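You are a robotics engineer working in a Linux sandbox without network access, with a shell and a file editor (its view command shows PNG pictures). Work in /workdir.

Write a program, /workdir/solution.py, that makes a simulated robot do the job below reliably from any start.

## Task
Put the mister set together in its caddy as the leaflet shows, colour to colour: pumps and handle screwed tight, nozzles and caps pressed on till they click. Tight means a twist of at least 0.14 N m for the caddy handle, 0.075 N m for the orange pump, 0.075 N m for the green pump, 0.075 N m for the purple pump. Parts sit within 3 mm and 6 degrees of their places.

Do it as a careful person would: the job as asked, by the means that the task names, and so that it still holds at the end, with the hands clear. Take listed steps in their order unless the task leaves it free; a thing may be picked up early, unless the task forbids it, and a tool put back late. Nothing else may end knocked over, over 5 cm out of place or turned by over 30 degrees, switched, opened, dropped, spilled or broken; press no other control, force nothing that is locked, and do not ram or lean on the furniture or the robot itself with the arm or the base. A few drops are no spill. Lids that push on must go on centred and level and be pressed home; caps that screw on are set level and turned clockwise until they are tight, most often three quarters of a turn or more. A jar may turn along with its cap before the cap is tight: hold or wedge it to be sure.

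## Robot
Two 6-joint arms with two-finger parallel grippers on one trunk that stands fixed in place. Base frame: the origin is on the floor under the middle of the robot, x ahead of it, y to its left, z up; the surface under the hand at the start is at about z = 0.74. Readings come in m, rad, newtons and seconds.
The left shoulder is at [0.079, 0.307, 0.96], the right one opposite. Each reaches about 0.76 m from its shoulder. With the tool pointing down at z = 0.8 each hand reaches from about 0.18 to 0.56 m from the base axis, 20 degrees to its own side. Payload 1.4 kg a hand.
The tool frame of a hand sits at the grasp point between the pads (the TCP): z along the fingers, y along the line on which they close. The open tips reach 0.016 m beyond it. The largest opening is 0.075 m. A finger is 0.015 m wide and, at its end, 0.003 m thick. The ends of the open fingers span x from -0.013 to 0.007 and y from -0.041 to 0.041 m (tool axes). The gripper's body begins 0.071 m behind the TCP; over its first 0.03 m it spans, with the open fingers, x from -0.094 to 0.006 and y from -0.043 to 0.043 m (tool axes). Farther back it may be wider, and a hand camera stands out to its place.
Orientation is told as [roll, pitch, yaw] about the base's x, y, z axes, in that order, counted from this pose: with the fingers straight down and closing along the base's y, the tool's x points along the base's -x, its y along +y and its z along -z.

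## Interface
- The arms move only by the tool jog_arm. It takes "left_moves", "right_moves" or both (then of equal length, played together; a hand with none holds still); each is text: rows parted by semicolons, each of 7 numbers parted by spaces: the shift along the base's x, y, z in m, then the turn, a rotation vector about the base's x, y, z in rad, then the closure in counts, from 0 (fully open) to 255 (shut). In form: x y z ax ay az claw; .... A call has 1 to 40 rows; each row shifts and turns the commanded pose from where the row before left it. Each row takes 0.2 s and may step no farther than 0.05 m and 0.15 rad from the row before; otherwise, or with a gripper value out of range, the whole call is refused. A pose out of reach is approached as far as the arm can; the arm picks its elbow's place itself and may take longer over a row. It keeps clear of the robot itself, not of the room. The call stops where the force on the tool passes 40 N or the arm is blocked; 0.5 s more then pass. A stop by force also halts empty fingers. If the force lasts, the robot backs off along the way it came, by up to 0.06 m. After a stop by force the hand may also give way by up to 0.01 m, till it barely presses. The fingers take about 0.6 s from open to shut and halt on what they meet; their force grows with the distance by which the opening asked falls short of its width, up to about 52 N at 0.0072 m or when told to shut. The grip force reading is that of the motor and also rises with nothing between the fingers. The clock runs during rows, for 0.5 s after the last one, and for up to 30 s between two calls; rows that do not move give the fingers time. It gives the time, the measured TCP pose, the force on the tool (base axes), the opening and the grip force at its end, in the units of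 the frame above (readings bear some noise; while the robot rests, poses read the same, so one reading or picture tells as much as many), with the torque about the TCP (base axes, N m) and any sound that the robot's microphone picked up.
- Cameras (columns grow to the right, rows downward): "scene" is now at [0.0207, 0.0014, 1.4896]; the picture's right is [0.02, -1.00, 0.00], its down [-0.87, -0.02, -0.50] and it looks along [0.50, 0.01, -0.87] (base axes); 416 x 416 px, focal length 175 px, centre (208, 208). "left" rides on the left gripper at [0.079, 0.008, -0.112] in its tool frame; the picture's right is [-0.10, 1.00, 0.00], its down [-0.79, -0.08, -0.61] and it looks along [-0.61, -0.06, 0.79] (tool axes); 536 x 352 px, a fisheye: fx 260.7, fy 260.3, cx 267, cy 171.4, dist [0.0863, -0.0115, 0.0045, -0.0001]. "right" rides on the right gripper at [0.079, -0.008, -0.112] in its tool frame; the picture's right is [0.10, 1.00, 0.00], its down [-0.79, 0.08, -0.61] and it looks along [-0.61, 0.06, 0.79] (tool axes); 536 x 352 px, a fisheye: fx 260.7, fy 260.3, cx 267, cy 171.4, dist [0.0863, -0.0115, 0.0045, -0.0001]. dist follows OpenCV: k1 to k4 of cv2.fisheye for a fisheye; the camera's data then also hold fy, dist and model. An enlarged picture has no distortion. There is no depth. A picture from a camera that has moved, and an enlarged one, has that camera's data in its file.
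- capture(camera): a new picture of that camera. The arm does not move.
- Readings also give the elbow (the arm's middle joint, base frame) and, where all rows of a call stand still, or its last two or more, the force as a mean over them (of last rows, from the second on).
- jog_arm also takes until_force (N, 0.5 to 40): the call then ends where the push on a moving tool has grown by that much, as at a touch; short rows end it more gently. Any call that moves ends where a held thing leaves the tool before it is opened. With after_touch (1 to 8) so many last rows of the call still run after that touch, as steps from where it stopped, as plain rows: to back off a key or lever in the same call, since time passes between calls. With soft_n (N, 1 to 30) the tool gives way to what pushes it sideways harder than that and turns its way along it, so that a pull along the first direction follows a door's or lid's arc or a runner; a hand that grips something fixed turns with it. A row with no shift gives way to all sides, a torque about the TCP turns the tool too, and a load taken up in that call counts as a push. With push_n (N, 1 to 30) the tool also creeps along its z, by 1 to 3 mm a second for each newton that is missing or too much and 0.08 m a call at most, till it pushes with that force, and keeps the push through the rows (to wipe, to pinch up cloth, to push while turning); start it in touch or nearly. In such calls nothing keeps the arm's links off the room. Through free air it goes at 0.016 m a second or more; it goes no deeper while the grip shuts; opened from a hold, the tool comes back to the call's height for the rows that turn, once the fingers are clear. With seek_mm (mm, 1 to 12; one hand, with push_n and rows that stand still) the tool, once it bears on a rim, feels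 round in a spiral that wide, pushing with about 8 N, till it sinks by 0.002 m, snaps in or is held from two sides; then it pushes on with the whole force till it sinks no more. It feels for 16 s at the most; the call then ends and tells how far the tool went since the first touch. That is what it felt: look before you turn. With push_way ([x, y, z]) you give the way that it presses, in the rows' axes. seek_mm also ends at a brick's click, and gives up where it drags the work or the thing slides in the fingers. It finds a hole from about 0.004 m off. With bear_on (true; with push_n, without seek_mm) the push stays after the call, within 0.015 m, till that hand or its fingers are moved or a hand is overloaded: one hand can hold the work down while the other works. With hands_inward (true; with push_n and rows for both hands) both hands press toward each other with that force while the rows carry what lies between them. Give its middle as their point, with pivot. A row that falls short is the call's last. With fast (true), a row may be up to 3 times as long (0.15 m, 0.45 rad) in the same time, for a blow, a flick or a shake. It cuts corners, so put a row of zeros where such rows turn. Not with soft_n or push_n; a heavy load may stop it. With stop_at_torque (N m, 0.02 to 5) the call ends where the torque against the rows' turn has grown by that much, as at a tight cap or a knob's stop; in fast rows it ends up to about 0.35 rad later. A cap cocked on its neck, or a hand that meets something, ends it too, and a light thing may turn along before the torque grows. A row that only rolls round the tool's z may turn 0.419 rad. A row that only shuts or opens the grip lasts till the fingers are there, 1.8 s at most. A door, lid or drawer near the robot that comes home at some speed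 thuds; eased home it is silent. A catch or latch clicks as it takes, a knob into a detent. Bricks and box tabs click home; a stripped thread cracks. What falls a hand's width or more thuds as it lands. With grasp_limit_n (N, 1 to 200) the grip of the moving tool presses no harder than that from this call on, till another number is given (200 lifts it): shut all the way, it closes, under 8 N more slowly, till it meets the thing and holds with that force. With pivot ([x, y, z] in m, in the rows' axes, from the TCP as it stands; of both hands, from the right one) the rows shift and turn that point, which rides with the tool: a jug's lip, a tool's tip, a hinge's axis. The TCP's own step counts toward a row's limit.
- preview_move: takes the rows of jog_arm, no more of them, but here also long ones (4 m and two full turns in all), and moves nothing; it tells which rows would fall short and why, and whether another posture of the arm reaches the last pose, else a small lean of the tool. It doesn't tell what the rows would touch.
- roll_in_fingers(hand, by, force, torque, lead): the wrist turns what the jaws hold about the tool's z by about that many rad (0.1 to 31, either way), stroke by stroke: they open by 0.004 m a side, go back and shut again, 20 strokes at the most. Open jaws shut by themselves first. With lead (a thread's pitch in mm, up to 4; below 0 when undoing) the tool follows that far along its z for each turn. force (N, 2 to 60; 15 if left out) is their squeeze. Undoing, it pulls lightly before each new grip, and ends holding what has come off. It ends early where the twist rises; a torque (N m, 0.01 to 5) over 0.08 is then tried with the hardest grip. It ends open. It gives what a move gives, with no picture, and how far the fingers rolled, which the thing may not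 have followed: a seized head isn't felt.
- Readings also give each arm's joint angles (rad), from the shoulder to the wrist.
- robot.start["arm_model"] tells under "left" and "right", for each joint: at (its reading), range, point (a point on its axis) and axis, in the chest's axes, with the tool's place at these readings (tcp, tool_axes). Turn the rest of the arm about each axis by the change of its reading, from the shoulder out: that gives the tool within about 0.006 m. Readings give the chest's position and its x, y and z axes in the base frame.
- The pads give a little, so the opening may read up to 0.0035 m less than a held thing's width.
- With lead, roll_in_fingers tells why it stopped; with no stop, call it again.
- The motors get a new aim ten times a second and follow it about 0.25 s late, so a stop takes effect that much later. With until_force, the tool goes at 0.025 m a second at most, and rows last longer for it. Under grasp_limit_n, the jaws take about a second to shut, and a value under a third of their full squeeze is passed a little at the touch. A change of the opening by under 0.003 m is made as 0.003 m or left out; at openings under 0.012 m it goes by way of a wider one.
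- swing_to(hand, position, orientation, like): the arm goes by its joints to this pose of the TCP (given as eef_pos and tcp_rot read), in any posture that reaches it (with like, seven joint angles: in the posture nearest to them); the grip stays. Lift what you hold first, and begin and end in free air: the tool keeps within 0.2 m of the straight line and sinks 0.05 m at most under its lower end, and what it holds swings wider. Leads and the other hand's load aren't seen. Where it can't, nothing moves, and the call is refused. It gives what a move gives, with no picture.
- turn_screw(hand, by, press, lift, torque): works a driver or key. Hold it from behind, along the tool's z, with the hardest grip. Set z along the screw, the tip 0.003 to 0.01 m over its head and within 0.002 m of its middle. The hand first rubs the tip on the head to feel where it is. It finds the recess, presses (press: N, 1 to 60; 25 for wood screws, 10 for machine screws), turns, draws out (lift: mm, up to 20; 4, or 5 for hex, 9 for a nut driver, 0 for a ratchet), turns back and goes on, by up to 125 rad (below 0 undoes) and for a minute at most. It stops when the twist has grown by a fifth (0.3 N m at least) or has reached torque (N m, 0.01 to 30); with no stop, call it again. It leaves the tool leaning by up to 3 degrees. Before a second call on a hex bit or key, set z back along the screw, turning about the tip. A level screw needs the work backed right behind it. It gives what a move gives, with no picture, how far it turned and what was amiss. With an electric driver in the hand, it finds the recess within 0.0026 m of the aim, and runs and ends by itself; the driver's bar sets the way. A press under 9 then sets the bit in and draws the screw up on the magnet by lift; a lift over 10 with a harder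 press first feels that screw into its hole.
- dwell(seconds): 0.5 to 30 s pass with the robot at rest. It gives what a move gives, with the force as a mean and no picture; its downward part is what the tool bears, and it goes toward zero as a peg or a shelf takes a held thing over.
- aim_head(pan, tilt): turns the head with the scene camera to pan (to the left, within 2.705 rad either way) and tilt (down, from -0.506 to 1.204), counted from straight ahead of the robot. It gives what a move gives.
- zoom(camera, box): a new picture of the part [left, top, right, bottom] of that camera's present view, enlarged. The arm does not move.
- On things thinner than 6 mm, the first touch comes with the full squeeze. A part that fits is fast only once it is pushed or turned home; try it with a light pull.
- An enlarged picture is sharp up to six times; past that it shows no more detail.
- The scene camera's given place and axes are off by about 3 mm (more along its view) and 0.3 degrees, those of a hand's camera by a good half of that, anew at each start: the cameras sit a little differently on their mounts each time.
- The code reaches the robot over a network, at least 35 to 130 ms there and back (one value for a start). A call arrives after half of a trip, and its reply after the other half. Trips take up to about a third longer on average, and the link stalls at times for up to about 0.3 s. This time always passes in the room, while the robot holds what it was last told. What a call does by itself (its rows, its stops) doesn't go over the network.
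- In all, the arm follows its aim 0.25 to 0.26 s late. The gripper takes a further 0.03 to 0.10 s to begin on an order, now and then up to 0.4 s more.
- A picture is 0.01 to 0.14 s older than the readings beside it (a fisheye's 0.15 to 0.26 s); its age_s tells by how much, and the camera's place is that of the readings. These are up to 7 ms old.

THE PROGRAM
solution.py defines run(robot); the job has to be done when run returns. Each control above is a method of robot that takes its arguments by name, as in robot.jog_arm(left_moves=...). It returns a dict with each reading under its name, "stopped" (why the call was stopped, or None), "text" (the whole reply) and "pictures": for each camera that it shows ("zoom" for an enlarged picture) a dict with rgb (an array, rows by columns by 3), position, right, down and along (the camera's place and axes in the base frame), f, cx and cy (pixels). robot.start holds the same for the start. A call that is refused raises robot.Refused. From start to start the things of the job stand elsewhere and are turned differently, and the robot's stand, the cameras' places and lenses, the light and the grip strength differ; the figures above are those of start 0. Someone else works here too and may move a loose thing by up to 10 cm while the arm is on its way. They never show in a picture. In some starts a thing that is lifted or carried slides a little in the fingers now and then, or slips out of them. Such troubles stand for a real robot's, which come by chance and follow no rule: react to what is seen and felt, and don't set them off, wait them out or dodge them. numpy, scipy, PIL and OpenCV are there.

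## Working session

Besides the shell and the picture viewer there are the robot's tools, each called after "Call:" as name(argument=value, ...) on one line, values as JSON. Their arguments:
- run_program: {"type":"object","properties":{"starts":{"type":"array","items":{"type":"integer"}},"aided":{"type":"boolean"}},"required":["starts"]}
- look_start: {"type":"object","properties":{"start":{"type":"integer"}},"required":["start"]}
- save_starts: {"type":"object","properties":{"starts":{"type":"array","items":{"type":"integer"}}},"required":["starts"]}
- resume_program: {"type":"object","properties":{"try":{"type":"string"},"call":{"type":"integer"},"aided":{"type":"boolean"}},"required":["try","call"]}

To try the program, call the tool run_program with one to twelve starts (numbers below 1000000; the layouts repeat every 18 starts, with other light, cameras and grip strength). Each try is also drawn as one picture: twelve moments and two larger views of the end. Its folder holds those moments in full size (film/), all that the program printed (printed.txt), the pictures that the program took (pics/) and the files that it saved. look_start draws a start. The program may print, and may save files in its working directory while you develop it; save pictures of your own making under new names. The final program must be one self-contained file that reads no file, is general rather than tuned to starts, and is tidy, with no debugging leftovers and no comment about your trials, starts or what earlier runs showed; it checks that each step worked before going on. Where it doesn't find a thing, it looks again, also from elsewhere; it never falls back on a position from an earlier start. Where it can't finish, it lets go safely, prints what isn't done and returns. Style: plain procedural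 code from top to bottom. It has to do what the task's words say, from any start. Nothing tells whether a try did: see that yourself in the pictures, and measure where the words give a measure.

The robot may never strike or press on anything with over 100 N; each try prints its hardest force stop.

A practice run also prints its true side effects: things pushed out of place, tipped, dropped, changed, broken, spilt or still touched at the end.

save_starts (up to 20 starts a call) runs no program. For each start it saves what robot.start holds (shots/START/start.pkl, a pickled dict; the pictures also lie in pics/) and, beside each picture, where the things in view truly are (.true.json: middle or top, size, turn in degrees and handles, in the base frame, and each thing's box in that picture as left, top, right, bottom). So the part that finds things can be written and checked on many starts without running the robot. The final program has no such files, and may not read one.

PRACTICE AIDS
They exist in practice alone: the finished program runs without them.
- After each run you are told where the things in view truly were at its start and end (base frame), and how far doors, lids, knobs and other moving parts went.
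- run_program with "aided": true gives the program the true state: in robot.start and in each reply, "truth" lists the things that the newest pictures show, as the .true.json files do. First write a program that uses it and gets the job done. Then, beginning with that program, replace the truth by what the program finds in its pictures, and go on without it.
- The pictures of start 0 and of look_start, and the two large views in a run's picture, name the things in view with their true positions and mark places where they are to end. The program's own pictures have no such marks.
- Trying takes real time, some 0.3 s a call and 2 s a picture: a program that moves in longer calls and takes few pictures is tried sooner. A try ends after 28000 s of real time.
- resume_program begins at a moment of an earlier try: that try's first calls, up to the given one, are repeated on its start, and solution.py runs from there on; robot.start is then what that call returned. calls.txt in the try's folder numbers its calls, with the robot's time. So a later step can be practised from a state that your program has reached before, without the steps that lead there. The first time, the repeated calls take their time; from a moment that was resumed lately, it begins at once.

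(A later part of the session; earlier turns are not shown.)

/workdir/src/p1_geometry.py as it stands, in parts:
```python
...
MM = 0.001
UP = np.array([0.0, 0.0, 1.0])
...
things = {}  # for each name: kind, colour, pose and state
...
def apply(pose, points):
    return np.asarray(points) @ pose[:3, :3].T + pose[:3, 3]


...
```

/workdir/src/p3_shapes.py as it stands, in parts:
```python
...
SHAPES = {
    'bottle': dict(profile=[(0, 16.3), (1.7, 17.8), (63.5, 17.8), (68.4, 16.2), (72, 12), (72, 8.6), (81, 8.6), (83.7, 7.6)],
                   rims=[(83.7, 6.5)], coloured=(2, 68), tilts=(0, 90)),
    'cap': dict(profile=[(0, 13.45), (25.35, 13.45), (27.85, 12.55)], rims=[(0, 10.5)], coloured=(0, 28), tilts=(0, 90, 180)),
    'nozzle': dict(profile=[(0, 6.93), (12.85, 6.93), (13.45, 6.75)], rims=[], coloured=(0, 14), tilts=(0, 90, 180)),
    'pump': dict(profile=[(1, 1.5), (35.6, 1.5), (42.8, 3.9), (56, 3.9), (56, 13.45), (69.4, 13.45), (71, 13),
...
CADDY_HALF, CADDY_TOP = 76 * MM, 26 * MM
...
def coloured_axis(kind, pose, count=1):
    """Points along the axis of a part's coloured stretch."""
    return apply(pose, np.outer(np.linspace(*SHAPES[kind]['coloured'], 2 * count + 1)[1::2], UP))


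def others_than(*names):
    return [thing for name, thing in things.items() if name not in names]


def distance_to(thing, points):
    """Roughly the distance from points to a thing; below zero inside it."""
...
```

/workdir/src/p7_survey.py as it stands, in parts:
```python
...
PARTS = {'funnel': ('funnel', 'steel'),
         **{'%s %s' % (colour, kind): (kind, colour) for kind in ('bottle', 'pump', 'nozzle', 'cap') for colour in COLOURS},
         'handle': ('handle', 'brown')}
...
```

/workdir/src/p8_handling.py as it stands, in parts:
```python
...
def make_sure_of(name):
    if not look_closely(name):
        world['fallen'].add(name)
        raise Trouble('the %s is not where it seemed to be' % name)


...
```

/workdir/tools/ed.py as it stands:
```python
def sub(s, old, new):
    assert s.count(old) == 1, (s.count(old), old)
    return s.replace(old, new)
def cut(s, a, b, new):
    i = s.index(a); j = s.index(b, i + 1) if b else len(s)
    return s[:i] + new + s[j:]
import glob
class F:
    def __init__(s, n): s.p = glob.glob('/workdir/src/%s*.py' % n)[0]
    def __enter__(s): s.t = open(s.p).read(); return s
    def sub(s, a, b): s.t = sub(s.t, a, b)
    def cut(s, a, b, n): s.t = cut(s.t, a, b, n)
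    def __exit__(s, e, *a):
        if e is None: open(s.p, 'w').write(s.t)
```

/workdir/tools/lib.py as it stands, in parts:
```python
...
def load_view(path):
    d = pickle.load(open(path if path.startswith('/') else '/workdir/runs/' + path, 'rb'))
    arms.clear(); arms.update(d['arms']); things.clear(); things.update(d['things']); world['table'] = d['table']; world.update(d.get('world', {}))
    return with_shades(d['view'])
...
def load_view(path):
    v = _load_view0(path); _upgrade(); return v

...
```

```bash
cd /workdir && cat src/p8*.py
```

```text
# ---------------------------------------------------------------- choosing grasps

# For each kind: the height at which the pads take it, its width there and the squeeze (N).
GRIPS = {'bottle': (47 * MM, 36 * MM, 30), 'funnel': (37 * MM, 36 * MM, 20), 'pump': (66 * MM, 27 * MM, 30),
         'nozzle': (11 * MM, 14.4 * MM, 30), 'cap': (19 * MM, 27 * MM, 30), 'handle': (133 * MM, 27.6 * MM, 50)}
# Other heights, widths and rolls of the hand for a part that is hard to get at, to be put down in a better place.
SPARE_GRIPS = {'pump': [(10 * MM, 3 * MM, 0), (24 * MM, 3 * MM, 0)], 'handle': [(65 * MM, 8 * MM, 0)], 'bottle': [(20 * MM, 36 * MM, 0)],
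               'funnel': [(33 * MM, 36 * MM, 0), (5 * MM, 8 * MM, 0)],
               **{kind: [(None, GRIPS[kind][1], roll) for roll in (-0.27, -0.14, 0.14, 0.27)] for kind in ('nozzle', 'cap')}}
# Ways to grasp: how much wider than the part the jaws open, how far out it sits in them, and what that way costs.
GRASPS = ((20 * MM, 10 * MM, 0), (10 * MM, 10 * MM, 2), (10 * MM, 13 * MM, 4))
# The most force (N) with which the hand bears down on a part on its seat.
PUSHES = {'pump': 24, 'nozzle': 27, 'cap': 27, 'handle': 8}
PADS = np.array([-4, 0, 10]) * MM
STAND_OFF = 50 * MM
# By how much (rad) a part may have swung in the fingers: if it was taken standing and has met nothing since, and else.
FIRM_SWING, LOOSE_SWING = 0.006, 0.025
SWINGS = (0, -0.07, 0.07, -0.14, 0.14, -0.25, 0.25, -0.45, 0.45, -0.8, 0.8, -1.2, 1.2)
TIPPING_COST, REGRASP_COST, AWKWARD, HOPELESS = 6, 10, 30, 300


def hold_for(kind, lean, out=PADS[2], height=None, roll=0.0):
    """A part's pose in the tool's frame, with its axis crossing the pads and the fingers leaning against it."""
    if height is None:
        upside_down = abs(lean) > 1.7 and kind in ('cap', 'nozzle')
        height = SHAPES[kind]['height'] - GRIPS[kind][0] if upside_down else GRIPS[kind][0]
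    return shift([PADS[0], 0, out]) @ turn(UP * roll) @ inverse(tool_pose(UP * height, 0, lean))


def holds_for(kind, step, out=PADS[2], height=None, span=None, roll=0.0):
    """The holds, by their leans in steps of degrees, in which the hand meets a part with its pads alone."""
    balls = hand_balls((span or GRIPS[kind][1]) + 5 * MM + abs(roll) * 10 * MM)
    holds = {lean: hold_for(kind, np.radians(lean), out, height, roll) for lean in np.arange(-180, 180, step)}
    return {lean: hold for lean, hold in holds.items() if (distance_to(new_thing(kind, hold), balls[:, :3]) > balls[:, 3]).all()}


def squared(hold):
    """The same hold on a round part, with the part's y axis turned as near to the tool's as it goes."""
    return hold @ turn(UP * np.arctan2(-hold[1, 0], hold[1, 1]))


def spins_of(pose, count):
    """Equal poses of a round part, evenly turned about its axis. If it lies, the first has its y axis level."""
    first = heading(pose[2, :2]) if is_lying(pose) else 0.0
    return np.array([pose @ turn(UP * (first + 2 * np.pi * k / count)) for k in range(count)])


def in_field(hand, points):
    """Which points in the tool's frame lie in the field of the hand's camera."""
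    seen = apply(inverse(arms[hand]['mount']), points)
    return np.abs(np.arctan2(seen[..., 1], seen[..., 2])) < 0.6


def sight_angle(hand, hold):
    """How far from end on, in degrees, the hand's camera sees a held part."""
    angle = np.degrees(angle_between(arms[hand]['mount'][:3, 3] - hold[:3, 3], hold[:3, 2]))
    return min(angle, 180 - angle)


def shows_in(hand, kind, hold, width):
    """Whether the hand's camera sees enough of a part in a hold to measure it."""
    if SHAPES[kind]['height'] > 50 * MM and sight_angle(hand, hold) < 15:
        return False
    points = apply(hold, np.vstack([ring(UP * z, SHAPES[kind]['radius'], 1)[0] for z in np.linspace(*SHAPES[kind]['coloured'], 3)]))
    return np.mean(in_field(hand, points) & ~behind_fingers(arms[hand]['mount'][:3, 3], points, width)) > 0.3


def strain_of(hand, tools, width, skip, rise=None, watched=(0, 0, 30 * MM), push=0):
    """How awkward it is to come to each of these tool poses; infinite where it cannot be done.

    The tool comes along its fingers, or straight down from a rise. On the way its camera should see the watched point,
    and at the end it should be able to bear down with a push.
    """
    cost, balls = np.full(len(tools), np.inf), hand_balls(width)
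    index = np.flatnonzero((tools[:, 2, 2] < -0.3) & (link_angles(arms[hand], tools)[1] > -0.1))
    index = index[(tools[index, 2, :3] @ balls[:, :3].T - balls[:, 3]).min(1) + tools[index, 2, 3] > world['table'] + 0.5 * MM]
    if len(index):
        ways = np.array([tools[index]] * 3)
        ways[..., :3, 3] += np.array([0, 0.4, 1])[:, None, None] * (-STAND_OFF * tools[index, :3, 2] if rise is None else UP * rise)
        q, room = motor_angles(hand, ways)
        usable = room.min(0) > 0.03
        index, q, room, (near, far) = index[usable], q[:, usable], room.min(0)[usable], ways[1:, usable]
    if len(index):
        gap = clearance(hand, q.reshape(-1, 6), balls, skip, -10 * MM, 12 * MM).reshape(3, -1).min(0)
        sight = at_tools(near, np.linspace(watched, arms[hand]['mount'][:3, 3], 16)[1:])
        blind = np.any([distance_to(thing, sight).min(1) < 2 * MM for thing in others_than(*skip)], axis=0)
        blind = blind + 3 * (not in_field(hand, watched))
        barred = sum(length(length((far - pose) * [0.06, 0.06, 0.06, 1])) < 0.03 for pose in arms[hand]['barred'])
        cost[index] = np.where(gap > 0.5 * MM, 3 * blind + 8 * barred + ((12 * MM - gap) / (4 * MM)) ** 2
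                               + (np.maximum(0.2 - room, 0) / 0.08) ** 2 + (np.maximum(1.25 - q[..., 2].min(0), 0) / 0.2) ** 2
                               + (1 + tools[index, 2, 2]) / 0.17 + 8 * np.abs(tools[index, 2, 1]) + 0.3 * q[0, :, 5] ** 2, np.inf)
        if push:
            cost[index] += AWKWARD * ~can_bear_down(hand, q[0], balls, push)
    return cost


def around(name):
    """The names of a part and of what it is fitted on, which do not count as being in the hand's way."""
    return [name] + [other for other in stack_under(name) if PARTS[other][0] != 'bottle' or PARTS[name][0] == 'pump']


def grasps_of(name, thorough):
    """The ways to take a part, the easiest first. One on its seat is best taken across the last grip, which sets it upright."""
    thing = things[name]
    kind, loose = thing['kind'], thing['state'] == 'loose'
    pinch, push = (np.zeros(3), 0) if loose else (thing['pinch'], PUSHES[kind])
    spins = spins_of(thing['pose'], 72 if thorough else 30)
    grips = [(None, GRIPS[kind][1], 0)] + SPARE_GRIPS.get(kind, []) * (thorough and loose)
    found = {}
    for (height, span, roll), (extra, out, price) in itertools.product(grips, GRASPS):
        holds = holds_for(kind, 2.5 if thorough else 10, out, height, span, roll)
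        tools = spins @ inverse(np.array(list(holds.values())))[:, None]
        for hand in HANDS:
            costs = price + strain_of(hand, tools.reshape(-1, 4, 4), span + extra, around(name), push=push).reshape(len(holds), -1)
            costs += 20 * (tools[..., :3, 1] @ pinch) ** 2
            for lean, row, cost in zip(holds, tools, costs):
                key = (hand, height, roll, lean // 5)
                least = cost.min() + (6 * (not shows_in(hand, kind, holds[lean], span)) if np.isfinite(cost.min()) else 0)
                if least < found.get(key, {'cost': np.inf})['cost']:
                    found[key] = dict(cost=least, hand=hand, hold=holds[lean], tool=row[np.argmin(cost)], span=span, opening=span + extra)
    return sorted(found.values(), key=lambda grasp: grasp['cost'])


def best_spin(hand, name, hold, count=30):
    """The easiest way to bring a part down on its seat in this hold: the cost, and the part's pose."""
    kind = things[name]['kind']
    askew = abs(apply(inverse(hold), PADS)[2] - GRIPS[kind][0]) > 20 * MM or abs(hold[1, 2]) > 0.12
    too_steep = kind in PUSH_GRIPS and not -0.2 < np.arctan2(-hold[0, 2], -hold[2, 2]) < 1
    if things[name].get('aside') or askew or too_steep or sight_angle(hand, hold) < 17:
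        return np.inf, None
    poses = spins_of(place_of(name), count)
    cost = 1.5 * strain_of(hand, poses @ inverse(hold), GRIPS[kind][1] + 8 * MM, around(name), FITS[kind]['rise'],
                           apply(hold, lip_of(name)), PUSHES[kind] if kind in PUSH_GRIPS else 0)
    return cost.min() + (max(35 - sight_angle(hand, hold), 0) / 5) ** 2, poses[np.argmin(cost)]


def bare_spots(name):
    """Points on the table that are well apart, and far from everything but one part."""
    spots = table_grid(0.02)
    spots = spots[(outside(field(), spots) < -0.01) & (outside(world['top'], spots) < -0.055)]
    room = np.min([distance_to(other, spots + UP * 0.01) - 0.03 * (other['kind'] == 'caddy') for other in others_than(name)], axis=0)
    chosen = []
    for spot in spots[np.argsort(-room)][:np.sum(room > 0.03)]:
        if len(chosen) < 30 and all(length(spot - other) > 0.055 for other in chosen):
            chosen.append(spot)
    return chosen


def free_among(name, poses):
    """Those of some poses of a part in which it is clear of everything else."""
    balls = load_balls(things[name]['kind'], np.eye(4))[:, :3]
    points = np.array([apply(pose, balls) for pose in poses]).reshape(-1, len(balls), 3)
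    free = np.min([distance_to(other, points).min(1) for other in others_than(name)], axis=0) > 0.012
    return [pose for pose, clear in zip(poses, free) if clear]


def resting_places(name):
    """Poses in which a part can be put down on bare table, as groups of equal spins."""
    kind = things[name]['kind']
    tilts = SHAPES[kind]['tilts'][:1 + (name in world['fallen'])]
    poses = [at_rest(kind, spot, yaw, tilt) for spot in bare_spots(name) for tilt in tilts
             for yaw in (np.arange(0, 6.28, 0.42) if np.sin(tilt) > 0.5 else [0])]
    return [spins_of(pose, 2 if is_lying(pose) else 20) for pose in free_among(name, poses)]


def toppling_places(hand, name):
    """Poses in which a held part is as low over bare table as the hand can bring it, though it will not stay so."""
    balls, poses = balls_now(hand), []
    for spot, yaw, lean in itertools.product(bare_spots(name), (-0.8, 0, 0.8), (-0.3, 0, 0.3, 0.6)):
        tool = tool_pose(spot, azimuth_from(hand, spot) + yaw, lean)
        lowest = (apply(tool, balls[:, :3])[:, 2] - balls[:, 3]).min()
        poses.append(shift(UP * (world['table'] + 2 * MM - lowest)) @ tool @ arms[hand]['hold'])
    return [pose[None] for pose in free_among(name, poses)]


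def may_be_tipped(name):
    """Whether a part may need turning over, and is squat enough to be let go on its edge to that end."""
    return name in world['fallen'] and SHAPES[things[name]['kind']]['height'] < 50 * MM


def on_edge(name, poses):
    """Poses on the table from which a part tips over into one of some resting poses."""
    z, r = SHAPES[things[name]['kind']]['profile'].T
    poses = np.concatenate([poses @ about(things[name]['middle'], turn([0, angle, 0])) for angle in (-0.5, 0.5)])
    upright = poses[:, 2, 2:3]
    poses[:, 2, 3] = world['table'] + (r * np.sqrt(1 - upright ** 2) - z * upright).max(1)
    return poses


def resting_strain(hand, name, places, hold):
    """For each resting place, the strain of its easiest spin in this hold, and that spin."""
    width = GRIPS[things[name]['kind']][1] + GRASPS[1][0]
    cost = strain_of(hand, np.concatenate(places) @ inverse(hold), width, [name], STAND_OFF)
    groups = np.split(cost, np.cumsum([len(place) for place in places])[:-1])
    return np.array([group.min() for group in groups]), [place[np.argmin(group)] for place, group in zip(places, groups)]


def stops_for(name):
    """The places where a part may be let go on its way, and the cost of getting it from each to its seat."""
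    places = resting_places(name)
    if not places:
        return None
    holds = list(itertools.product(HANDS, holds_for(things[name]['kind'], 10, GRASPS[2 * may_be_tipped(name)][1]).values()))
    edges = [on_edge(name, place) for place in places if may_be_tipped(name)]
    strain = np.array([resting_strain(hand, name, places + edges, hold)[0] for hand, hold in holds])
    holding = direct = np.array([0.0 if things[name].get('aside') else best_spin(hand, name, hold)[0] for hand, hold in holds])
    for _ in range(3):
        resting = (strain[:, :len(places)] + holding[:, None]).min(0) + REGRASP_COST
        resting = np.r_[resting, resting[:len(edges)] + TIPPING_COST]
        holding = np.minimum(direct, (strain + resting).min(1))
    return places + edges, np.minimum(resting, HOPELESS)


def way_on(hand, name, hold, stops):
    """The easiest way on for a part in a hold: the cost, the part's next pose, and whether that is on its seat."""
    way = (*best_spin(hand, name, hold, 60), True)
    if stops:
        strain, poses = resting_strain(hand, name, stops[0], hold)
        k = np.argmin(strain + stops[1])
        way = min(way, (strain[k] + stops[1][k], poses[k], False), key=lambda option: option[0])
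    return way


def headroom(name, pose):
    """The least gap that a part keeps from other things as it rises from a pose."""
    points = load_balls(things[name]['kind'], pose)[:, :3] + np.arange(0.01, 0.08, 0.01)[:, None, None] * UP
    return min(distance_to(other, points).min() for other in others_than(*around(name)))


def way_out(hand, tool, width, name, hold, height):
    """The clearest way to raise a part by a height, or by as much as the arm can, if need be from under something.

    Gives the gap that the way keeps, and its motor angles.
    """
    balls = np.vstack([hand_balls(width), load_balls(things[name]['kind'], hold)])
    asides = [about(tool[:3, 3], turn(UP * yaw)) for yaw in (-0.4, 0.4, -0.8, 0.8)]
    asides += [shift(level(yaw) * out) for out in (0.025, 0.05, 0.075) for yaw in np.arange(0, 6.28, 0.524)]
    ways = [[shift(unit(UP - back * tool[:3, 2]) * height * share)] for share in (1, 0.6) for back in (0, 0.6, 3)]
    ways += [[shift(UP * 8 * MM), aside, shift(UP * height * share)] for aside in asides for share in (1, 0.3)]
    best = (-np.inf, None)
    for moves in ways:
        bonus = (1 - len(moves)) * 0.5 * MM
        if best[0] < 3 * MM + bonus:
            corners = list(itertools.accumulate(moves, lambda pose, move: move @ pose, initial=tool))
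            path, room = (np.concatenate(column) for column in zip(*(line(hand, a, b) for a, b in zip(corners, corners[1:]))))
            gap = min(clearance(hand, path, balls, around(name), -10 * MM)[1:].min(), 3 * MM,
                      headroom(name, corners[-1] @ hold) - 5 * MM)
            best = max(best, (gap + min(room.min(), 0) + bonus, path), key=lambda way: way[0])
    return best


def can_come_out(name, option):
    return (headroom(name, things[name]['pose']) > 0
            or way_out(option['hand'], option['tool'], option['span'], name, option['hold'], 40 * MM)[0] > -1 * MM)


def plan_pick(name):
    """The grasp with which a part gets to its seat most easily, if need be by way of resting places."""
    least, best, stops = HOPELESS, None, None
    for thorough in (False, True):
        grasps = grasps_of(name, thorough) if least > AWKWARD else []
        for detour in (False, True):
            for option in grasps:
                if option['cost'] + detour * (REGRASP_COST + 5) < least:
                    stops = stops or detour and stops_for(name)
                    cost = option['cost'] + way_on(option['hand'], name, option['hold'], detour and stops)[0]
                    if cost < least and can_come_out(name, option):
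                        least, best = cost, option
    if best is None:
        raise Cramped('neither hand can get the %s to its place' % name, place_of(name)[:3, 3] if grasps else middle_of(things[name]))
    say(' plan', name, best['hand'], 'lean %.0f' % np.degrees(np.arctan2(best['hold'][0, 2], -best['hold'][2, 2])), 'span %.0f roll %.2f' % (best['span'] * 1000, best['hold'][1, 2]),
        'open %.0f' % (best['opening'] * 1000), 'grasp %.1f total %.1f' % (best['cost'], least))
    return best


def plan_put(hand, name):
    """The pose to which to take a held part, and whether that is on its seat or at a resting place."""
    way = way_on(hand, name, arms[hand]['hold'], None)
    if way[0] > REGRASP_COST + 5:
        way = way_on(hand, name, arms[hand]['hold'], stops_for(name))
    places = [] if np.isfinite(way[0]) else toppling_places(hand, name)
    if places:
        way = way_on(hand, name, arms[hand]['hold'], (places, np.zeros(len(places))))
        world['fallen'].add(name)
    if not np.isfinite(way[0]):
        raise Trouble('the %s cannot be set down as it is held' % name)
    say(' put: cost %.1f' % way[0], 'seat' if way[2] else way[1][:3, 3] * 1000, way[1][:3, 2])
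    return way[1:]


# ---------------------------------------------------------------- picking and putting down

def look_at(hand, name, reach):
    return look(hand, middle_of(things[name]), things[name]['extent'] + reach)


def holder():
    return next((hand for hand in HANDS if arms[hand]['load']), None)


def still_held(hand):
    return not arms[hand]['lost'] and shut_on(hand, arms[hand]['span'])


def refit_load(hand, view):
    """Fit the held part's pose in the fingers to a picture, searching wider if it has slid or swung.

    Tells whether the picture bears that pose out.
    """
    arm = arms[hand]
    if not still_held(hand):
        raise Trouble('the %s has slipped out' % arm['load'])
    thing, tool, others = things[arm['load']], tool_now(hand), others_than(*around(arm['load']))
    if out_of_sight(view, thing, others) or not shows_in(hand, thing['kind'], arm['hold'], arm['width']):
        return True
    pieces, roll = [(thing['kind'], np.eye(4))], 0.015 + 0.7 * abs(arm['hold'][1, 2]) * (abs(arm['hold'][1, 2]) > 0.08)
    frame = shift(apply(tool, PADS)) @ swing(level(heading(tool[:, 1])), tool[:3, 1]) @ turn(UP * (heading(tool[:, 1]) - np.pi / 2))
    pose, share, _ = fit(view, pieces, thing['pose'], frame, [0.7 * MM, 1 * MM, 1.5 * MM, roll, arm['swing'], roll], 3 * MM, others)
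    needed = share + 0.13
    for angle, slide in itertools.product(SWINGS if share < 0.8 else (), (0, -10 * MM)):
        start = frame @ shift(UP * slide) @ turn([0, angle, 0]) @ inverse(frame) @ thing['pose']
        wide, wide_share, _ = fit(view, pieces, start, frame, [1.5 * MM, 1 * MM, 6 * MM, roll, 0.15, roll], 8 * MM, others)
        score = wide_share - 0.25 * angle_between(wide[:3, 2], thing['pose'][:3, 2])
        if score > needed and wide_share > 0.6 and colour_share(view, arm['load'], wide) > 0.4:
            pose, share, needed, arm['swing'] = wide, wide_share, score, LOOSE_SWING
    if share > 0.45:
        arm['hold'] = squared(inverse(tool) @ pose)
        thing['pose'] = tool @ arm['hold']
    return share > 0.45


def check_load(hand, view):
    if not refit_load(hand, view):
        raise Trouble('the %s is not in the hand as it should be' % arms[hand]['load'])


def make_sure_of(name):
    if not look_closely(name):
        world['fallen'].add(name)
        raise Trouble('the %s is not where it seemed to be' % name)


def hover_at(name):
    """Bring a hand in front of a part and look at the part again. Gives the grasp, or nothing if it will no longer do."""
    if is_lying(things[name]['pose']) and not things[name].get('seen closely'):
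        make_sure_of(name)
    thing = things[name]
    if (thing['kind'] in MOUTHS and name in world['fallen'] and thing['state'] == 'loose'
            and thing.get('way up', np.zeros(3)) @ thing['pose'][:3, 2] < 0.9):
        find_mouth(name)
    if thing['state'] != 'loose':
        thing['pose'] = moved_to(thing['pose'], place_of(name) @ shift(UP * height_over_place(name)))
    plan = plan_pick(name)
    hand, before = plan['hand'], thing['pose']
    take_turn(hand)
    open_to(hand, FULL_OPENING if plan['opening'] > 45 * MM else plan['opening'] + 15 * MM)
    travel(hand, motor_angles(hand, plan['tool'] @ shift(-UP * STAND_OFF))[0])
    open_to(hand, plan['opening'])
    if thing['state'] != 'loose':
        thing['pose'] = shift(UP * (inspect(hand, name, [height_over_place(name)]))) @ place_of(name)
    elif not refit_resting(look_at(hand, name, 25 * MM), name) and not thing.get('seen closely'):
        return make_sure_of(name)
    tool = moved_to(before, thing['pose']) @ inverse(before) @ plan['tool']
    near = length(six_of(inverse(plan['tool']) @ tool) * [1, 1, 1, 0.05, 0.05, 0.05]) < 15 * MM
    if near and np.isfinite(strain_of(hand, tool[None], plan['opening'] - 3 * MM, around(name))[0]):
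        return dict(plan, tool=tool)
    return None


def grasp(name):
    """Take hold of a part. Gives the hand that holds it."""
    plan = hover_at(name) or hover_at(name) or hover_at(name)
    if not plan:
        raise Trouble('the %s keeps moving' % name)
    hand, thing = plan['hand'], things[name]
    trim = np.zeros(3)
    for back, pace in ((25 * MM, 0.5), (0, 0.3), (0, 0.3)):
        goal = plan['tool'] @ shift(-UP * back)
        glide(hand, shift(trim) @ goal, pace)
        miss = (tool_now(hand) - goal)[:3, 3]
        say('   reach miss', miss * 1000)
        if length(miss) > 4.5 * MM:
            trim = np.clip(trim - 0.8 * miss, -10 * MM, 10 * MM)
        elif not back:
            break
    squeeze(hand, GRIPS[thing['kind']][2], plan['span'])
    hold = inverse(tool_now(hand)) @ thing['pose']
    off_centre = apply(hold, apply(inverse(plan['hold']), PADS) * UP)[1]
    standing = thing['state'] == 'loose' and thing['kind'] != 'funnel' and not is_lying(thing['pose'])
    arms[hand].update(load=name, hold=squared(shift([0, -off_centre, 0]) @ hold), span=plan['span'], lost=False, snapped=False,
                      swing=FIRM_SWING if standing else LOOSE_SWING, touch=None if thing['state'] == 'loose' else tool_now(hand))
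    thing['state'] = 'held'
    if not still_held(hand):
        raise Trouble('the fingers have missed the %s' % name)
    return hand


def pick(name):
    hand = grasp(name)
    lift(hand, 40 * MM)
    check_load(hand, look_at(hand, name, 5 * MM))
    return hand


def lift(hand, height):
    arm = arms[hand]
    follow(hand, way_out(hand, tool_now(hand), arm['width'], arm['load'], arm['hold'], height)[1], 0.4)
    rest(hand)


def let_go(hand, state):
    """Ease off whatever the hand presses with, and open it."""
    arm = arms[hand]
    follow(hand, [arm['q']], learn=False)
    things[arm['load']].update(state=state, pinch=tool_now(hand)[:3, 1])
    arm.update(load=None, touch=None)
    open_to(hand, arm['width'] + 10 * MM)


def back_off(hand):
    """Draw the open fingers back from a part, by the way that is clearest."""
    tool = tool_now(hand)
    paths = [line(hand, tool, shift(unit(up * UP - tool[:3, 2]) * 45 * MM) @ tool) for up in (1, 0, 10)]
    balls = balls_now(hand)
    gaps = [min(clearance(hand, path, balls, (), -10 * MM).min(), 2 * MM) + min(room.min(), 0) for path, room in paths]
    follow(hand, paths[np.argmax(gaps)][0], 0.5)
    rest(hand)


def settled(kind, pose):
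    """The resting pose that is nearest to the pose in which a part is let go over the table."""
    tilt = min(SHAPES[kind]['tilts'], key=lambda tilt: abs(tilt - angle_between(pose[:3, 2], UP)))
    return at_rest(kind, np.r_[coloured_axis(kind, pose)[0, :2], world['table']], heading(pose[:, 2]), tilt)


def put_down(hand, name, pose):
    """Set a held part down on the table; from a little higher if it does not show how it sits in the fingers."""
    arm = arms[hand]
    travel(hand, motor_angles(hand, shift(UP * STAND_OFF) @ pose @ inverse(arm['hold']))[0], pace=0.7)
    rest(hand)
    unseen = not refit_load(hand, look_at(hand, name, 5 * MM))
    tool = shift(UP * 12 * MM * unseen) @ moved_to(things[name]['pose'], pose) @ inverse(arm['hold'])
    lead = lead_down(hand, tool)
    plunge(hand, shift(UP * 10 * MM) @ tool, STAND_OFF - 10 * MM, lead)
    miss = tool_now(hand)[2, 3] - tool[2, 3] - 10 * MM
    plunge(hand, shift(-UP * (miss + 2 * MM)) @ tool, 21 * MM, lead)
    things[name].update({'out of sight': False, 'seen closely': True, 'aside': False})
    let_go(hand, 'loose')
    things[name]['pose'] = settled(things[name]['kind'], things[name]['pose'])
    back_off(hand)
    refit_resting(look_at(hand, name, 25 * MM), name)


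def move_aside(name):
    """Put a part down where it is easy to get at and in nothing's way."""
    things[name].update(aside=True, moved=True)
    hand = holder() or pick(name)
    put_down(hand, name, plan_put(hand, name)[0])
```

```bash
cd /workdir && sed -n 440,594p src/p9*.py; cat tools/lib.py; cat exp/log.py exp/full.py
```

```text
def is_set(name):
    return name in things and things[name]['state'] == 'set'


def cost_of_taking(name):
    return min([option['cost'] for option in grasps_of(name, False) or grasps_of(name, True)], default=HOPELESS)


def fenced_in(name):
    """Whether a part would be much harder to take than now, once its turn has come and the caddy has filled."""
    now, cost = dict(things), cost_of_taking(name)
    for other, (kind, colour) in PARTS.items():
        if other != name and STEPS.index(kind) <= STEPS.index(PARTS[name][0]):
            things[other] = dict(new_thing(kind, place_of(other), colour), state='set')
    later = cost_of_taking(name)
    things.clear()
    things.update(now)
    say('  fence', name, 'now %.0f later %.0f' % (cost, later))
    return later > max(AWKWARD, cost + REGRASP_COST)


def clear_the_way():
    """Move aside those parts near the caddy that it would fence in."""
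    for name, (kind, _) in PARTS.items():
        if (kind in STEPS[2:] and name in things and things[name]['state'] == 'loose' and not things[name].get('moved')
                and distance_to(things['caddy'], middle_of(things[name])) < 0.12 and fenced_in(name)):
            move_aside(name)


def make_room(name, point):
    """Move aside the loose part that is nearest to a point where a hand finds no room for another part."""
    near = [(float(distance_to(thing, point)), other) for other, thing in things.items()
            if other in PARTS and other != name and thing['state'] == 'loose' and not thing.get('moved')]
    if near and min(near)[0] < 0.2:
        move_aside(min(near)[1])


def put_in(name):
    """Take a part from wherever it is to its place, putting it down on the way where one grasp will not do."""
    if holder() and arms[holder()]['load'] != name:
        move_aside(arms[holder()]['load'])
    if name not in things:
        survey([name], 6)
    if name not in things:
        world['fallen'].add(name)
        raise Trouble('the %s is not to be seen' % name)
    if things[name]['state'] == 'loose':
        things[name]['aside'] = False
    if things[name]['state'] == 'started' and things[name]['kind'] in PUSH_GRIPS:
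        press_again(name)
    for _ in range(4):
        if things[name]['state'] in ('loose', 'held'):
            hand = holder() or pick(name)
            pose, on_seat = plan_put(hand, name)
            (set_on_seat if on_seat else put_down)(hand, name, pose)
    if things[name]['state'] == 'started':
        screw(name)
    if not is_set(name):
        raise Trouble('the %s does not get to its place' % name)
    if things[name]['kind'] == 'nozzle':
        set_upright(name)


def over_seat(name, leeway):
    """How high a part is over its place, if it is within some leeway of the line up from there."""
    foot = apply(inverse(place_of(name)), things[name]['pose'][:3, 3]) if seat_of(name) in things else np.ones(3)
    return foot[2] if length(foot[:2]) < leeway and foot[2] > -20 * MM else np.inf


def free_hand(hand):
    """Bring a hand out of where it got into trouble. It keeps what it holds, unless that may be caught on its seat."""
    arm, name = arms[hand], arms[hand]['load']
    if name and not still_held(hand):
        let_go(hand, 'loose')
        forget(name)
    elif name and arm['touch'] is not None:
        glide(hand, arm['touch'], 0.3, learn=False)
        let_go(hand, 'started')
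        things[name]['pose'] = place_of(name) @ shift(UP * FITS[things[name]['kind']]['mouth'] / 2)
    elif name:
        lift(hand, max(40 * MM, FITS[things[name]['kind']]['rise'] - over_seat(name, 30 * MM)))
        if not refit_load(hand, look_at(hand, name, 10 * MM)):
            things[name]['aside'] = True
    if not arm['load'] and tool_now(hand)[2, 3] < world['table'] + 0.2:
        open_to(hand, min(arm['width'] + 8 * MM, FULL_OPENING))
        back_off(hand)


def recover():
    """After a trouble: shun the poses that led to it, get the hands clear and look at the table again."""
    for hand in HANDS:
        arms[hand]['barred'].append(arms[hand]['goal'])
        free_hand(hand)
    survey([], 0)
    for name in [name for name, thing in things.items() if thing.pop('doubted', False)]:
        if not is_on_seat(name):
            forget(name)
            survey([], 0)


def attempt(step, *arguments):
    """Run a step. Gives the trouble that it ran into, if any."""
    try:
        step(*arguments)
    except (Trouble, world['robot'].Refused, LookupError, TypeError, ValueError, cv2.error) as trouble:
        print('Trouble:', trouble.args[0] if isinstance(trouble, Trouble) else repr(trouble))
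        say('TROUBLE' if isinstance(trouble, Trouble) else 'TROUBLE CRASH ' + _tb.format_exc(), trouble.args[0], _tb.format_exc().count(', in ') and [line.split(', in ')[-1] for line in _tb.format_exc().split('\n') if ', in ' in line])
        return trouble
    return None


def went_well(step, *arguments):
    """Run a step, and recover if it runs into trouble."""
    world['trouble'] = attempt(step, *arguments)
    for _ in range(3 if world['trouble'] else 0):
        if not attempt(recover):
            break
    return not world['trouble']


def assemble():
    """Put in the parts step by step, those for the far sockets first, turning to another when one gives trouble."""
    tries, step = dict.fromkeys(PARTS, 0), STEPS[0]
    for _ in range(3):
        if went_well(clear_the_way):
            break
    while not all(map(is_set, PARTS)):
        kind = next(PARTS[name][0] for name in PARTS if not is_set(name))
        if kind != step:
            step = kind
            went_well(survey, [], 0)
        held = holder() and arms[holder()]['load']
        name = min((name for name in PARTS if PARTS[name][0] == kind and not is_set(name)),
                   key=lambda name: (name != held, tries[name], -length(place_of(name)[:2, 3])))
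        if tries[name] == 7:
            return
        tries[name] += 1
        if not went_well(put_in, name) and isinstance(world['trouble'], Cramped) and tries[name] > 1:
            went_well(make_room, name, world['trouble'].args[1])


def run(robot):
    start_up(robot)
    if any(not attempt(get_ready) for _ in range(4)):
        assemble()
    for _ in range(2):
        if holder():
            went_well(move_aside, arms[holder()]['load'])
    for hand in HANDS:
        if arms[hand]['load']:
            attempt(let_go, hand, 'loose')
        attempt(park, hand)
    undone = [name for name in PARTS if not is_set(name)]
    print('Not done: ' + ', '.join(undone) if undone else 'The mister set is together.')
"""offline access to the program's functions:  from lib import *"""
import glob, pickle, sys, json
exec(compile(''.join(open(f).read() for f in sorted(glob.glob('/workdir/src/p[0-9]*.py'))), 'prog', 'exec'))
np.set_printoptions(linewidth=200, suppress=True, precision=2)
def load_view(path):
    d = pickle.load(open(path if path.startswith('/') else '/workdir/runs/' + path, 'rb'))
    arms.clear(); arms.update(d['arms']); things.clear(); things.update(d['things']); world['table'] = d['table']; world.update(d.get('world', {}))
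    return with_shades(d['view'])
def say(*a): VERB and print(*a)
VERB=[]
def load_cp(path):
    d = pickle.load(open('/workdir/runs/' + path, 'rb'))
    for store, key in ((world, 'world'), (arms, 'arms'), (things, 'things')): store.clear(); store.update(d[key])
    return d
def top_view(title='', S=700, extra=()):
    im = np.full((int(.75*S), int(1.0*S), 3), 255, np.uint8)
    px = lambda p: np.c_[(.5 - p[:, 1]) * S, (.9 - p[:, 0]) * S].astype(np.int32)
    col = dict(orange=(0,120,255), green=(0,160,0), purple=(160,0,140), steel=(120,120,120), brown=(20,50,90))
    for n, t in things.items():
        if t['boxes'] is not None:
            for m, h in t['boxes']: cv2.polylines(im, [cv2.convexHull(px(apply(t['pose'], m + CORNERS * h)))], True, (0, 0, 255) if 'clutter' in n else (60, 120, 160), 1)
        else:
            pr = SHAPES[t['kind']]['profile']
            for (z0, r0), (z1, r1) in zip(pr, pr[1:]):
                cv2.fillConvexPoly(im, cv2.convexHull(px(apply(t['pose'], np.vstack([ring(UP*z0, r0, 1)[0], ring(UP*z1, r1, 1)[0]])))), col[t['colour']])
    for h in HANDS:
        c = px(arms[h]['point'][:1])[0]
        for r in (.46, .6, .7): cv2.circle(im, tuple(int(v) for v in c), int(r * S), (200, 200, 200), 1)
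    cv2.putText(im, title, (5, 18), 0, .6, (0, 0, 0), 1)
    return im
_load_cp0 = load_cp
def _upgrade():
    for arm in arms.values():
        upper, fore = np.diff(arm['square'][1][1:4], axis=0)
        arm['straight'] = SQUARE[2] - angle_between(upper * [1, 0, 1], fore * [1, 0, 1])
def load_cp(path):
    d = _load_cp0(path); _upgrade(); return d
_load_view0 = load_view
def load_view(path):
    v = _load_view0(path); _upgrade(); return v

_with_shades0 = with_shades
def with_shades(view):
    world.setdefault('whites', {}); world.setdefault('fallen', set()); world.setdefault('top', np.float32([[.2,-.6],[.9,-.6],[.9,.7],[.2,.7]]))
    return _with_shades0(view)
_load_cp1 = load_cp
def load_cp(path):
    d = _load_cp1(path); world.setdefault('whites', {}); world.setdefault('fallen', set()); world.setdefault('top', np.float32([[.2,-.6],[.9,-.6],[.9,.7],[.2,.7]])); return d
_upgrade0 = _upgrade
def _upgrade():
    _upgrade0()
    for arm in arms.values(): arm.setdefault('barred', []); arm.setdefault('goal', np.eye(4))
_upgrade1 = _upgrade
def _upgrade():
    _upgrade1(); world.setdefault('searched', {n: [] for n in PARTS})
def true_of(n): return _DEV.get('truth', {}).get({'funnel': 'refill funnel', 'handle': 'caddy handle', 'caddy': 'bamboo caddy'}.get(n, n))
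_put_in0 = put_in
def put_in(name):
    if is_set(name): return
    checkpoint('%s_%d' % (name.replace(' ', '_'), _DEV['calls']))
    _put_in0(name)
    t, c = true_of(name), true_of('caddy')
    say('DONE', name, t and c and ((np.array(t['centre']) - c['centre']) * 1000, t['tilt'], c['centre'], c['yaw']), 'cpu %.0f' % _time.process_time())
_recover0 = recover
def recover():
    _DEV['troubles'] = _DEV.get('troubles', 0) + 1
    if _DEV['troubles'] > _DEV.get('max troubles', 8): raise RuntimeError('too many troubles')
    _recover0()
_get_ready0 = get_ready
def get_ready():
    _get_ready0(); checkpoint('ready')
_take_reading0 = take_reading
def take_reading(reading):
    for top, base in [('%s pump' % c, '%s bottle' % c) for c in ('orange', 'green', 'purple')] + [('handle', 'caddy')]:
        now = {t['name'] for t in reading.get('truth', [])}
        a, b = true_of(top), true_of(base)
        if a and b and a['name'] in now and b['name'] in now and top in things and things[top]['state'] == 'started':
            rel, old = a['yaw'] - b['yaw'], _DEV.get('rel ' + top)
            if old is not None and (rel - old) % 360:
                _DEV.setdefault('rels', []).append(int((rel - old + 180) % 360 - 180))
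            _DEV['rel ' + top] = rel
    return _take_reading0(reading)
_screw0 = screw
def screw(name):
    _DEV['rels'] = []
    _screw0(name)
    say('  REL', name, _DEV['rels'])
def experiment(robot):
    _DEV['max troubles'] = 8
    _final_run(robot)
```

View /workdir/runs/063_start218/v/022.jpg

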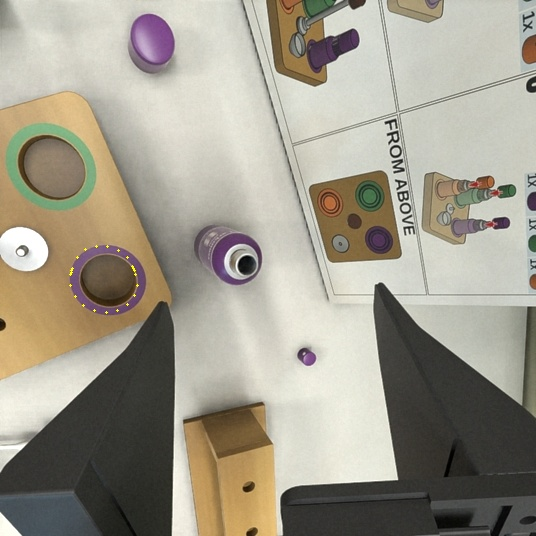

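```bash
cd /workdir && cat src/p3*.py; grep -n "found handle" -B12 -A12 runs/063_start218/printed.txt | head -80
```

```text
# ---------------------------------------------------------------- shapes

# Round parts, in mm: the profile as (height, radius), the rims that show as lines, the heights of the coloured
# stretch, and the tilts (degrees) at which the part can rest on the table, the usual one first.
SHAPES = {
    'bottle': dict(profile=[(0, 16.3), (1.7, 17.8), (63.5, 17.8), (68.4, 16.2), (72, 12), (72, 8.6), (81, 8.6), (83.7, 7.6)],
                   rims=[(83.7, 6.5)], coloured=(2, 68), tilts=(0, 90)),
    'cap': dict(profile=[(0, 13.45), (25.35, 13.45), (27.85, 12.55)], rims=[(0, 10.5)], coloured=(0, 28), tilts=(0, 90, 180)),
    'nozzle': dict(profile=[(0, 6.93), (12.85, 6.93), (13.45, 6.75)], rims=[], coloured=(0, 14), tilts=(0, 90, 180)),
    'pump': dict(profile=[(1, 1.5), (35.6, 1.5), (42.8, 3.9), (56, 3.9), (56, 13.45), (69.4, 13.45), (71, 13),
                          (71, 10.2), (78.4, 10.2), (78.4, 1.75), (86.9, 1.75)], rims=[], coloured=(56, 71), tilts=(90,)),
    'funnel': dict(profile=[(0, 3), (2, 4), (10.3, 4), (30.9, 18), (41, 18)], rims=[(41, 17)], coloured=(20, 41), tilts=(64, 180, 0)),
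    'handle': dict(profile=[(0, 3), (2.3, 3), (2.3, 13), (3.3, 13), (10.2, 8.55), (15.3, 8.55), (15.3, 3.95), (119.2, 3.95),
                            (119.2, 8.6), (124.8, 14), (141.6, 14), (143.8, 12.8)], rims=[], coloured=(122.5, 143.5),
                   tilts=(0, 89.5, 180)),
}
for _shape in SHAPES.values():
    _shape.update(profile=np.array(_shape['profile']) * MM, rims=np.array(_shape['rims']).reshape(-1, 2) * MM,
                  coloured=np.array(_shape['coloured']) * MM, tilts=np.radians(_shape['tilts']))
    _shape['height'], _shape['radius'] = _shape['profile'].max(0)
# The radius within which a part is white, so that it is lost against the table in an overexposed picture.
PALE = {'pump': 11 * MM}
# The radius of the opening in the foot of those parts whose outline does not tell one end from the other.
MOUTHS = {'nozzle': 2.9 * MM, 'cap': 10.5 * MM}

# Other things are sets of boxes, each with its middle and its half size.
BLOCKS = {kind: np.array(boxes).reshape(-1, 2, 3) * MM for kind, boxes in {
    'caddy': [(0, 0, 13, 76, 76, 13), (0, 0, 33, 3, 3, 7.5)],
    'rack': [(0, 0, 4, 40, 115, 4), (0, 0, 66, 23, 115, 4), (0, -109.5, 35, 23, 5.5, 27), (0, 109.5, 35, 23, 5.5, 27)],
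    'leaflet': [(40, 0, 152, 40, 210, 152)]}.items()}
CADDY_HALF, CADDY_TOP = 76 * MM, 26 * MM
SOCKETS = {'orange': (39 * MM, 39 * MM), 'green': (39 * MM, -39 * MM), 'purple': (-39 * MM, -39 * MM)}
FUNNEL_HOLE = (-39 * MM, 39 * MM)
RING_RADIUS, RING_TOP, HOLE_RADIUS = 25.4 * MM, CADDY_TOP + 0.6 * MM, 4.9 * MM
DISC_RADIUS, DISC_TOP = 14 * MM, CADDY_TOP + 2.4 * MM
RACK_PLATE, RACK_TOP, RACK_HOLES, FUNNEL_IN_RACK = 8 * MM, 70 * MM, np.array([-78, -26, 26, 78]) * MM, 53 * MM
LEAFLET_LEAN = 0.5
LEAFLET_COLUMNS, LEAFLET_ROWS = np.array([-201, -67, 67, 201]) * MM, np.array([0, 96, 185, 273]) * MM
CORNERS = np.array(list(itertools.product((-1, 1), repeat=3)))

FINGER_TIP = 16 * MM
# A finger's section at heights above the grasp point: its back and front along the tool's x, and its thickness.
FINGER = np.array([(-16, -12, 4, 3), (0, -26, 5, 5), (12, -38, 5, 7), (48, -85, 6, 20), (66, -90, 6, 26)]) * MM


def new_thing(kind, pose, colour=None, boxes=None):
    """A loose thing, with the middle and the radius of a ball that holds it."""
    boxes = BLOCKS.get(kind, boxes)
    if boxes is None:
        middle, extent = UP * SHAPES[kind]['height'] / 2, np.hypot(SHAPES[kind]['height'] / 2, SHAPES[kind]['radius'])
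    else:
        low, high = (boxes[:, 0] - boxes[:, 1]).min(0), (boxes[:, 0] + boxes[:, 1]).max(0)
        middle, extent = (low + high) / 2, length(high - low) / 2
    return dict(kind=kind, pose=pose, colour=colour, boxes=boxes, middle=middle, extent=extent, state='loose')


def middle_of(thing):
    return apply(thing['pose'], thing['middle'])


def coloured_axis(kind, pose, count=1):
    """Points along the axis of a part's coloured stretch."""
    return apply(pose, np.outer(np.linspace(*SHAPES[kind]['coloured'], 2 * count + 1)[1::2], UP))


def others_than(*names):
    return [thing for name, thing in things.items() if name not in names]


def distance_to(thing, points):
    """Roughly the distance from points to a thing; below zero inside it."""
    local = apply(inverse(thing['pose']), points)
    if thing['boxes'] is not None:
        out = np.abs(local[..., None, :] - thing['boxes'][:, 0]) - thing['boxes'][:, 1]
        return (length(np.maximum(out, 0)) + np.minimum(out.max(-1), 0)).min(-1)
    profile = SHAPES[thing['kind']]['profile']
    z, r = local[..., 2], length(local[..., :2])
    best = np.full(z.shape, np.inf)
    for (z0, r0), (z1, r1) in zip(profile, profile[1:]):
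        if z1 > z0:
            across, along = r - np.interp(z, [z0, z1], [r0, r1]), np.maximum(z0 - z, z - z1)
            best = np.minimum(best, np.where(along > 0, np.hypot(np.maximum(across, 0), along), across))
    return best


def behind_fingers(eye, points, width):
    """Which points the fingers hide, or nearly hide, from an eye; all in the tool's frame."""
    heights = np.arange(-FINGER_TIP - MM, 66 * MM, 1.5 * MM)
    share = (-heights - eye[2]) / np.maximum(points[:, 2:] - eye[2], 1e-6)
    x, y = (eye[i] + share * (points[:, i:i + 1] - eye[i]) for i in (0, 1))
    back, front, thick = (np.interp(heights, FINGER[:, 0], FINGER[:, i]) for i in (1, 2, 3))
    out = np.abs(y) - width / 2
    return ((share < 1) & (x > back - MM) & (x < front + MM) & (out > -0.8 * MM) & (out < thick + 2 * MM)).any(1)


def ring(centre, radius, spacing):
    """Points on a level circle, and its tangents."""
    angle = np.linspace(0, 2 * np.pi, max(12, int(2 * np.pi * radius / spacing)), endpoint=False)
    out = np.c_[np.cos(angle), np.sin(angle), 0 * angle]
    return centre + radius * out, np.cross(UP, out)


def stroke(a, b, spacing):
    """Points on a straight stretch, and its tangents."""
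    count = max(1, int(length(b - a) / spacing))
    return a + (np.arange(count)[:, None] + 0.5) / count * (b - a), np.tile(unit(b - a), (count, 1))


def block_lines(kind, spacing):
    """The lines by which a block is known."""
    if kind == 'leaflet':
        lines = [stroke(np.array([0, y, 0.01]), np.array([0, y, LEAFLET_ROWS[-1]]), 3 * spacing) for y in LEAFLET_COLUMNS]
        return lines + [stroke(np.array([0, -0.2, z]), np.array([0, 0.2, z]), 3 * spacing) for z in LEAFLET_ROWS]
    if kind == 'rack':
        edges = [(a, b) for a, b in itertools.combinations(CORNERS, 2) if (a != b).sum() == 1 and max(a[2], b[2]) > 0]
        lines = [stroke(middle + a * half, middle + b * half, 2 * spacing) for middle, half in BLOCKS[kind][:2] for a, b in edges]
        return lines + [ring([0, y, RACK_TOP], 5 * MM, spacing) for y in RACK_HOLES]
    side = np.array([[CADDY_HALF, -0.8 * CADDY_HALF, CADDY_TOP], [CADDY_HALF, 0.8 * CADDY_HALF, CADDY_TOP]])
    lines = [stroke(*apply(turn(UP * quarter * np.pi / 2), side), 2 * spacing) for quarter in range(4)]
    lines += [ring([*place, RING_TOP], RING_RADIUS, spacing) for place in SOCKETS.values()]
    return lines + [ring([*FUNNEL_HOLE, CADDY_TOP], HOLE_RADIUS, spacing), ring(UP * DISC_TOP, DISC_RADIUS, spacing)]


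def outline(kind, eye, spacing):
    """Points and tangents of the lines that a thing shows to an eye, all in the thing's own frame."""
    if kind in BLOCKS:
        return [np.vstack(column) for column in zip(*block_lines(kind, spacing))]
    profile = SHAPES[kind]['profile']
    lines = [ring(UP * z, r, spacing) for z, r in SHAPES[kind]['rims']]
    closed = np.vstack([[0, 0], profile, [profile[-1, 0], 0]])
    for before, (z, r), after in zip(closed, closed[1:], closed[2:]):
        points, tangents = ring(UP * z, r, spacing)
        sight = eye - points
        facing = [(sight * (np.cross(tangents, UP) * dz - UP * dr)).sum(1) > 0 for dz, dr in ((z, r) - before, after - (z, r))]
        keep = facing[0] != facing[1]
        lines.append((points[keep], tangents[keep]))
    for (z0, r0), (z1, r1) in zip(profile, profile[1:]):
        if z1 - z0 > 1.5 * MM:
            cosine = (r0 + (r1 - r0) / (z1 - z0) * (eye[2] - z0)) / max(length(eye[:2]), 1e-6)
            for side in (-1, 1) if abs(cosine) < 1 else ():
                out = level(heading(eye) + side * np.arccos(cosine))
                lines.append(stroke(out * r0 + UP * z0, out * r1 + UP * z1, spacing * (3 if z1 - z0 > 0.08 else 1)))
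    return [np.vstack(column) for column in zip(*lines)]
```

```bash
cd /workdir && cat > tmp/e064.py <<'EOF'
import sys; sys.path.insert(0, 'tools')
from ed import F
with F('p7') as f:
    f.sub('''def find_part(view, name, hint):''', '''def stands_clear(name, pose):
    """Whether a part at a pose has its coloured stretch apart from other things, and does not run through the caddy."""
    kind = PARTS[name][0]
    shank = apply(pose, np.outer(np.linspace(0, SHAPES[kind]['height'], 16), UP))
    return (distance_to(things['caddy'], shank).min() > -6 * MM
            and all(distance_to(other, coloured_axis(kind, pose, 3)).min() > 4 * MM for other in others_than(name)))


def find_part(view, name, hint):''')
    f.sub('''            axis = coloured_axis(kind, pose, 3)
            if distance_to(things['caddy'], axis[1] - UP * CADDY_TOP) < 0:''', '''            if distance_to(things['caddy'], coloured_axis(kind, pose)[0] - UP * CADDY_TOP) < 0:''')
    f.sub('''            if score > best[0] and all(distance_to(other, axis).min() > 4 * MM for other in others_than(name)):''',
          '''            if score > best[0] and stands_clear(name, pose):''')
with F('p9') as f:
    f.sub('''    """Move aside the loose part that is nearest to a point where a hand finds no room for another part."""
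''', '''    """Check on a part for which the hands find no room at a point, and move aside the loose part that is nearest to that point."""
    if name in things and things[name]['state'] == 'loose':
        make_sure_of(name)
''')
EOF
python3 tmp/e064.py && cat > tmp/t064.py <<'EOF'
import sys; sys.path.insert(0, '/workdir/tools')
import lib
from lib import *
v = load_view('063_start218/v/022.pkl')
print(list(things))
things.pop('handle', None)
print(find_part(v, 'handle', None))
lib.stands_clear = lambda n, p: True
print(find_part(v, 'handle', None))
EOF
python3 tmp/t064.py; grep -n "def viewpoints" -A28 src/*.py
```

```text
['caddy', 'rack', 'leaflet', 'funnel', 'orange bottle', 'green bottle', 'purple bottle', 'orange pump', 'green pump', 'purple pump', 'orange cap', 'green cap', 'purple cap', 'orange nozzle', 'green nozzle', 'purple nozzle']
(np.float32(0.17360991), array([[ 1.  ,  0.  , -0.  ,  0.63],
       [ 0.  ,  1.  ,  0.  ,  0.41],
       [ 0.  , -0.  ,  1.  ,  0.74],
       [ 0.  ,  0.  ,  0.  ,  1.  ]]))
(np.float32(0.7826087), array([[ 1.  ,  0.  , -0.  ,  0.45],
       [ 0.  ,  1.  ,  0.  ,  0.26],
       [ 0.  , -0.  ,  1.  ,  0.74],
       [ 0.  ,  0.  ,  0.  ,  1.  ]]))
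src/p6_planning.py:143:def viewpoints(hand, point, distances, margin, floor=0.0):
src/p6_planning.py-144-    """Motor angles from which a hand's camera sees a point from over a floor, and where the camera then is."""
src/p6_planning.py-145-    poses = np.array([viewpoint(hand, point, azimuth_from(hand, point) + yaw, tilt, distance, lean) for yaw, tilt, distance, lean in
src/p6_planning.py-146-                      itertools.product(np.linspace(-1.5, 1.5, 7), (-0.25, 0, 0.25, 0.5), distances, (-0.4, 0, 0.4))])
src/p6_planning.py-147-    options, room = motor_angles(hand, poses)
src/p6_planning.py-148-    usable = (room > 0.1) & (clearance(hand, options, hand_balls(FULL_OPENING), (), floor) > margin)
src/p6_planning.py-149-    return options[usable], (poses[usable] @ arms[hand]['mount'])[:, :3, 3]
src/p6_planning.py-150-
src/p6_planning.py-151-
src/p6_planning.py-152-def look_from(hand, q, point, radius):
src/p6_planning.py-153-    take_turn(hand)
src/p6_planning.py-154-    open_to(hand, FULL_OPENING)
src/p6_planning.py-155-    travel(hand, q, 0.04)
src/p6_planning.py-156-    rest(hand)
src/p6_planning.py-157-    return look(hand, point, radius)
src/p6_planning.py-158-
src/p6_planning.py-159-
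src/p6_planning.py-160-def sight_caddy(hand, count):
src/p6_planning.py-161-    """Look at the caddy from postures that differ as much as they can, and calibrate on what is seen."""
src/p6_planning.py-162-    top = apply(things['caddy']['pose'], UP * CADDY_TOP)
src/p6_planning.py-163-    options, eyes = viewpoints(hand, top, (0.24, 0.3), 0.045)
src/p6_planning.py-164-    taken, reach, good = [np.zeros(6)], 0.035, 0
src/p6_planning.py-165-    while good < count and len(taken) <= min(len(options), good + 4):
src/p6_planning.py-166-        novelty = length((options[:, None] - np.array(taken)) * [1, 1, 1, 1, 1.5, 0.5]).min(1)
src/p6_planning.py-167-        taken.append(options[np.argmax(novelty * unit(eyes - top)[:, 2] ** (100 * reach))])
src/p6_planning.py-168-        view = look_from(hand, taken[-1], top, 0.11 + reach)
src/p6_planning.py-169-        pose, share, covariance = fit_caddy(view, reach)
src/p6_planning.py-170-        if share > 0.7:
src/p6_planning.py-171-            note_sighting(hand, view, pose, covariance)
```

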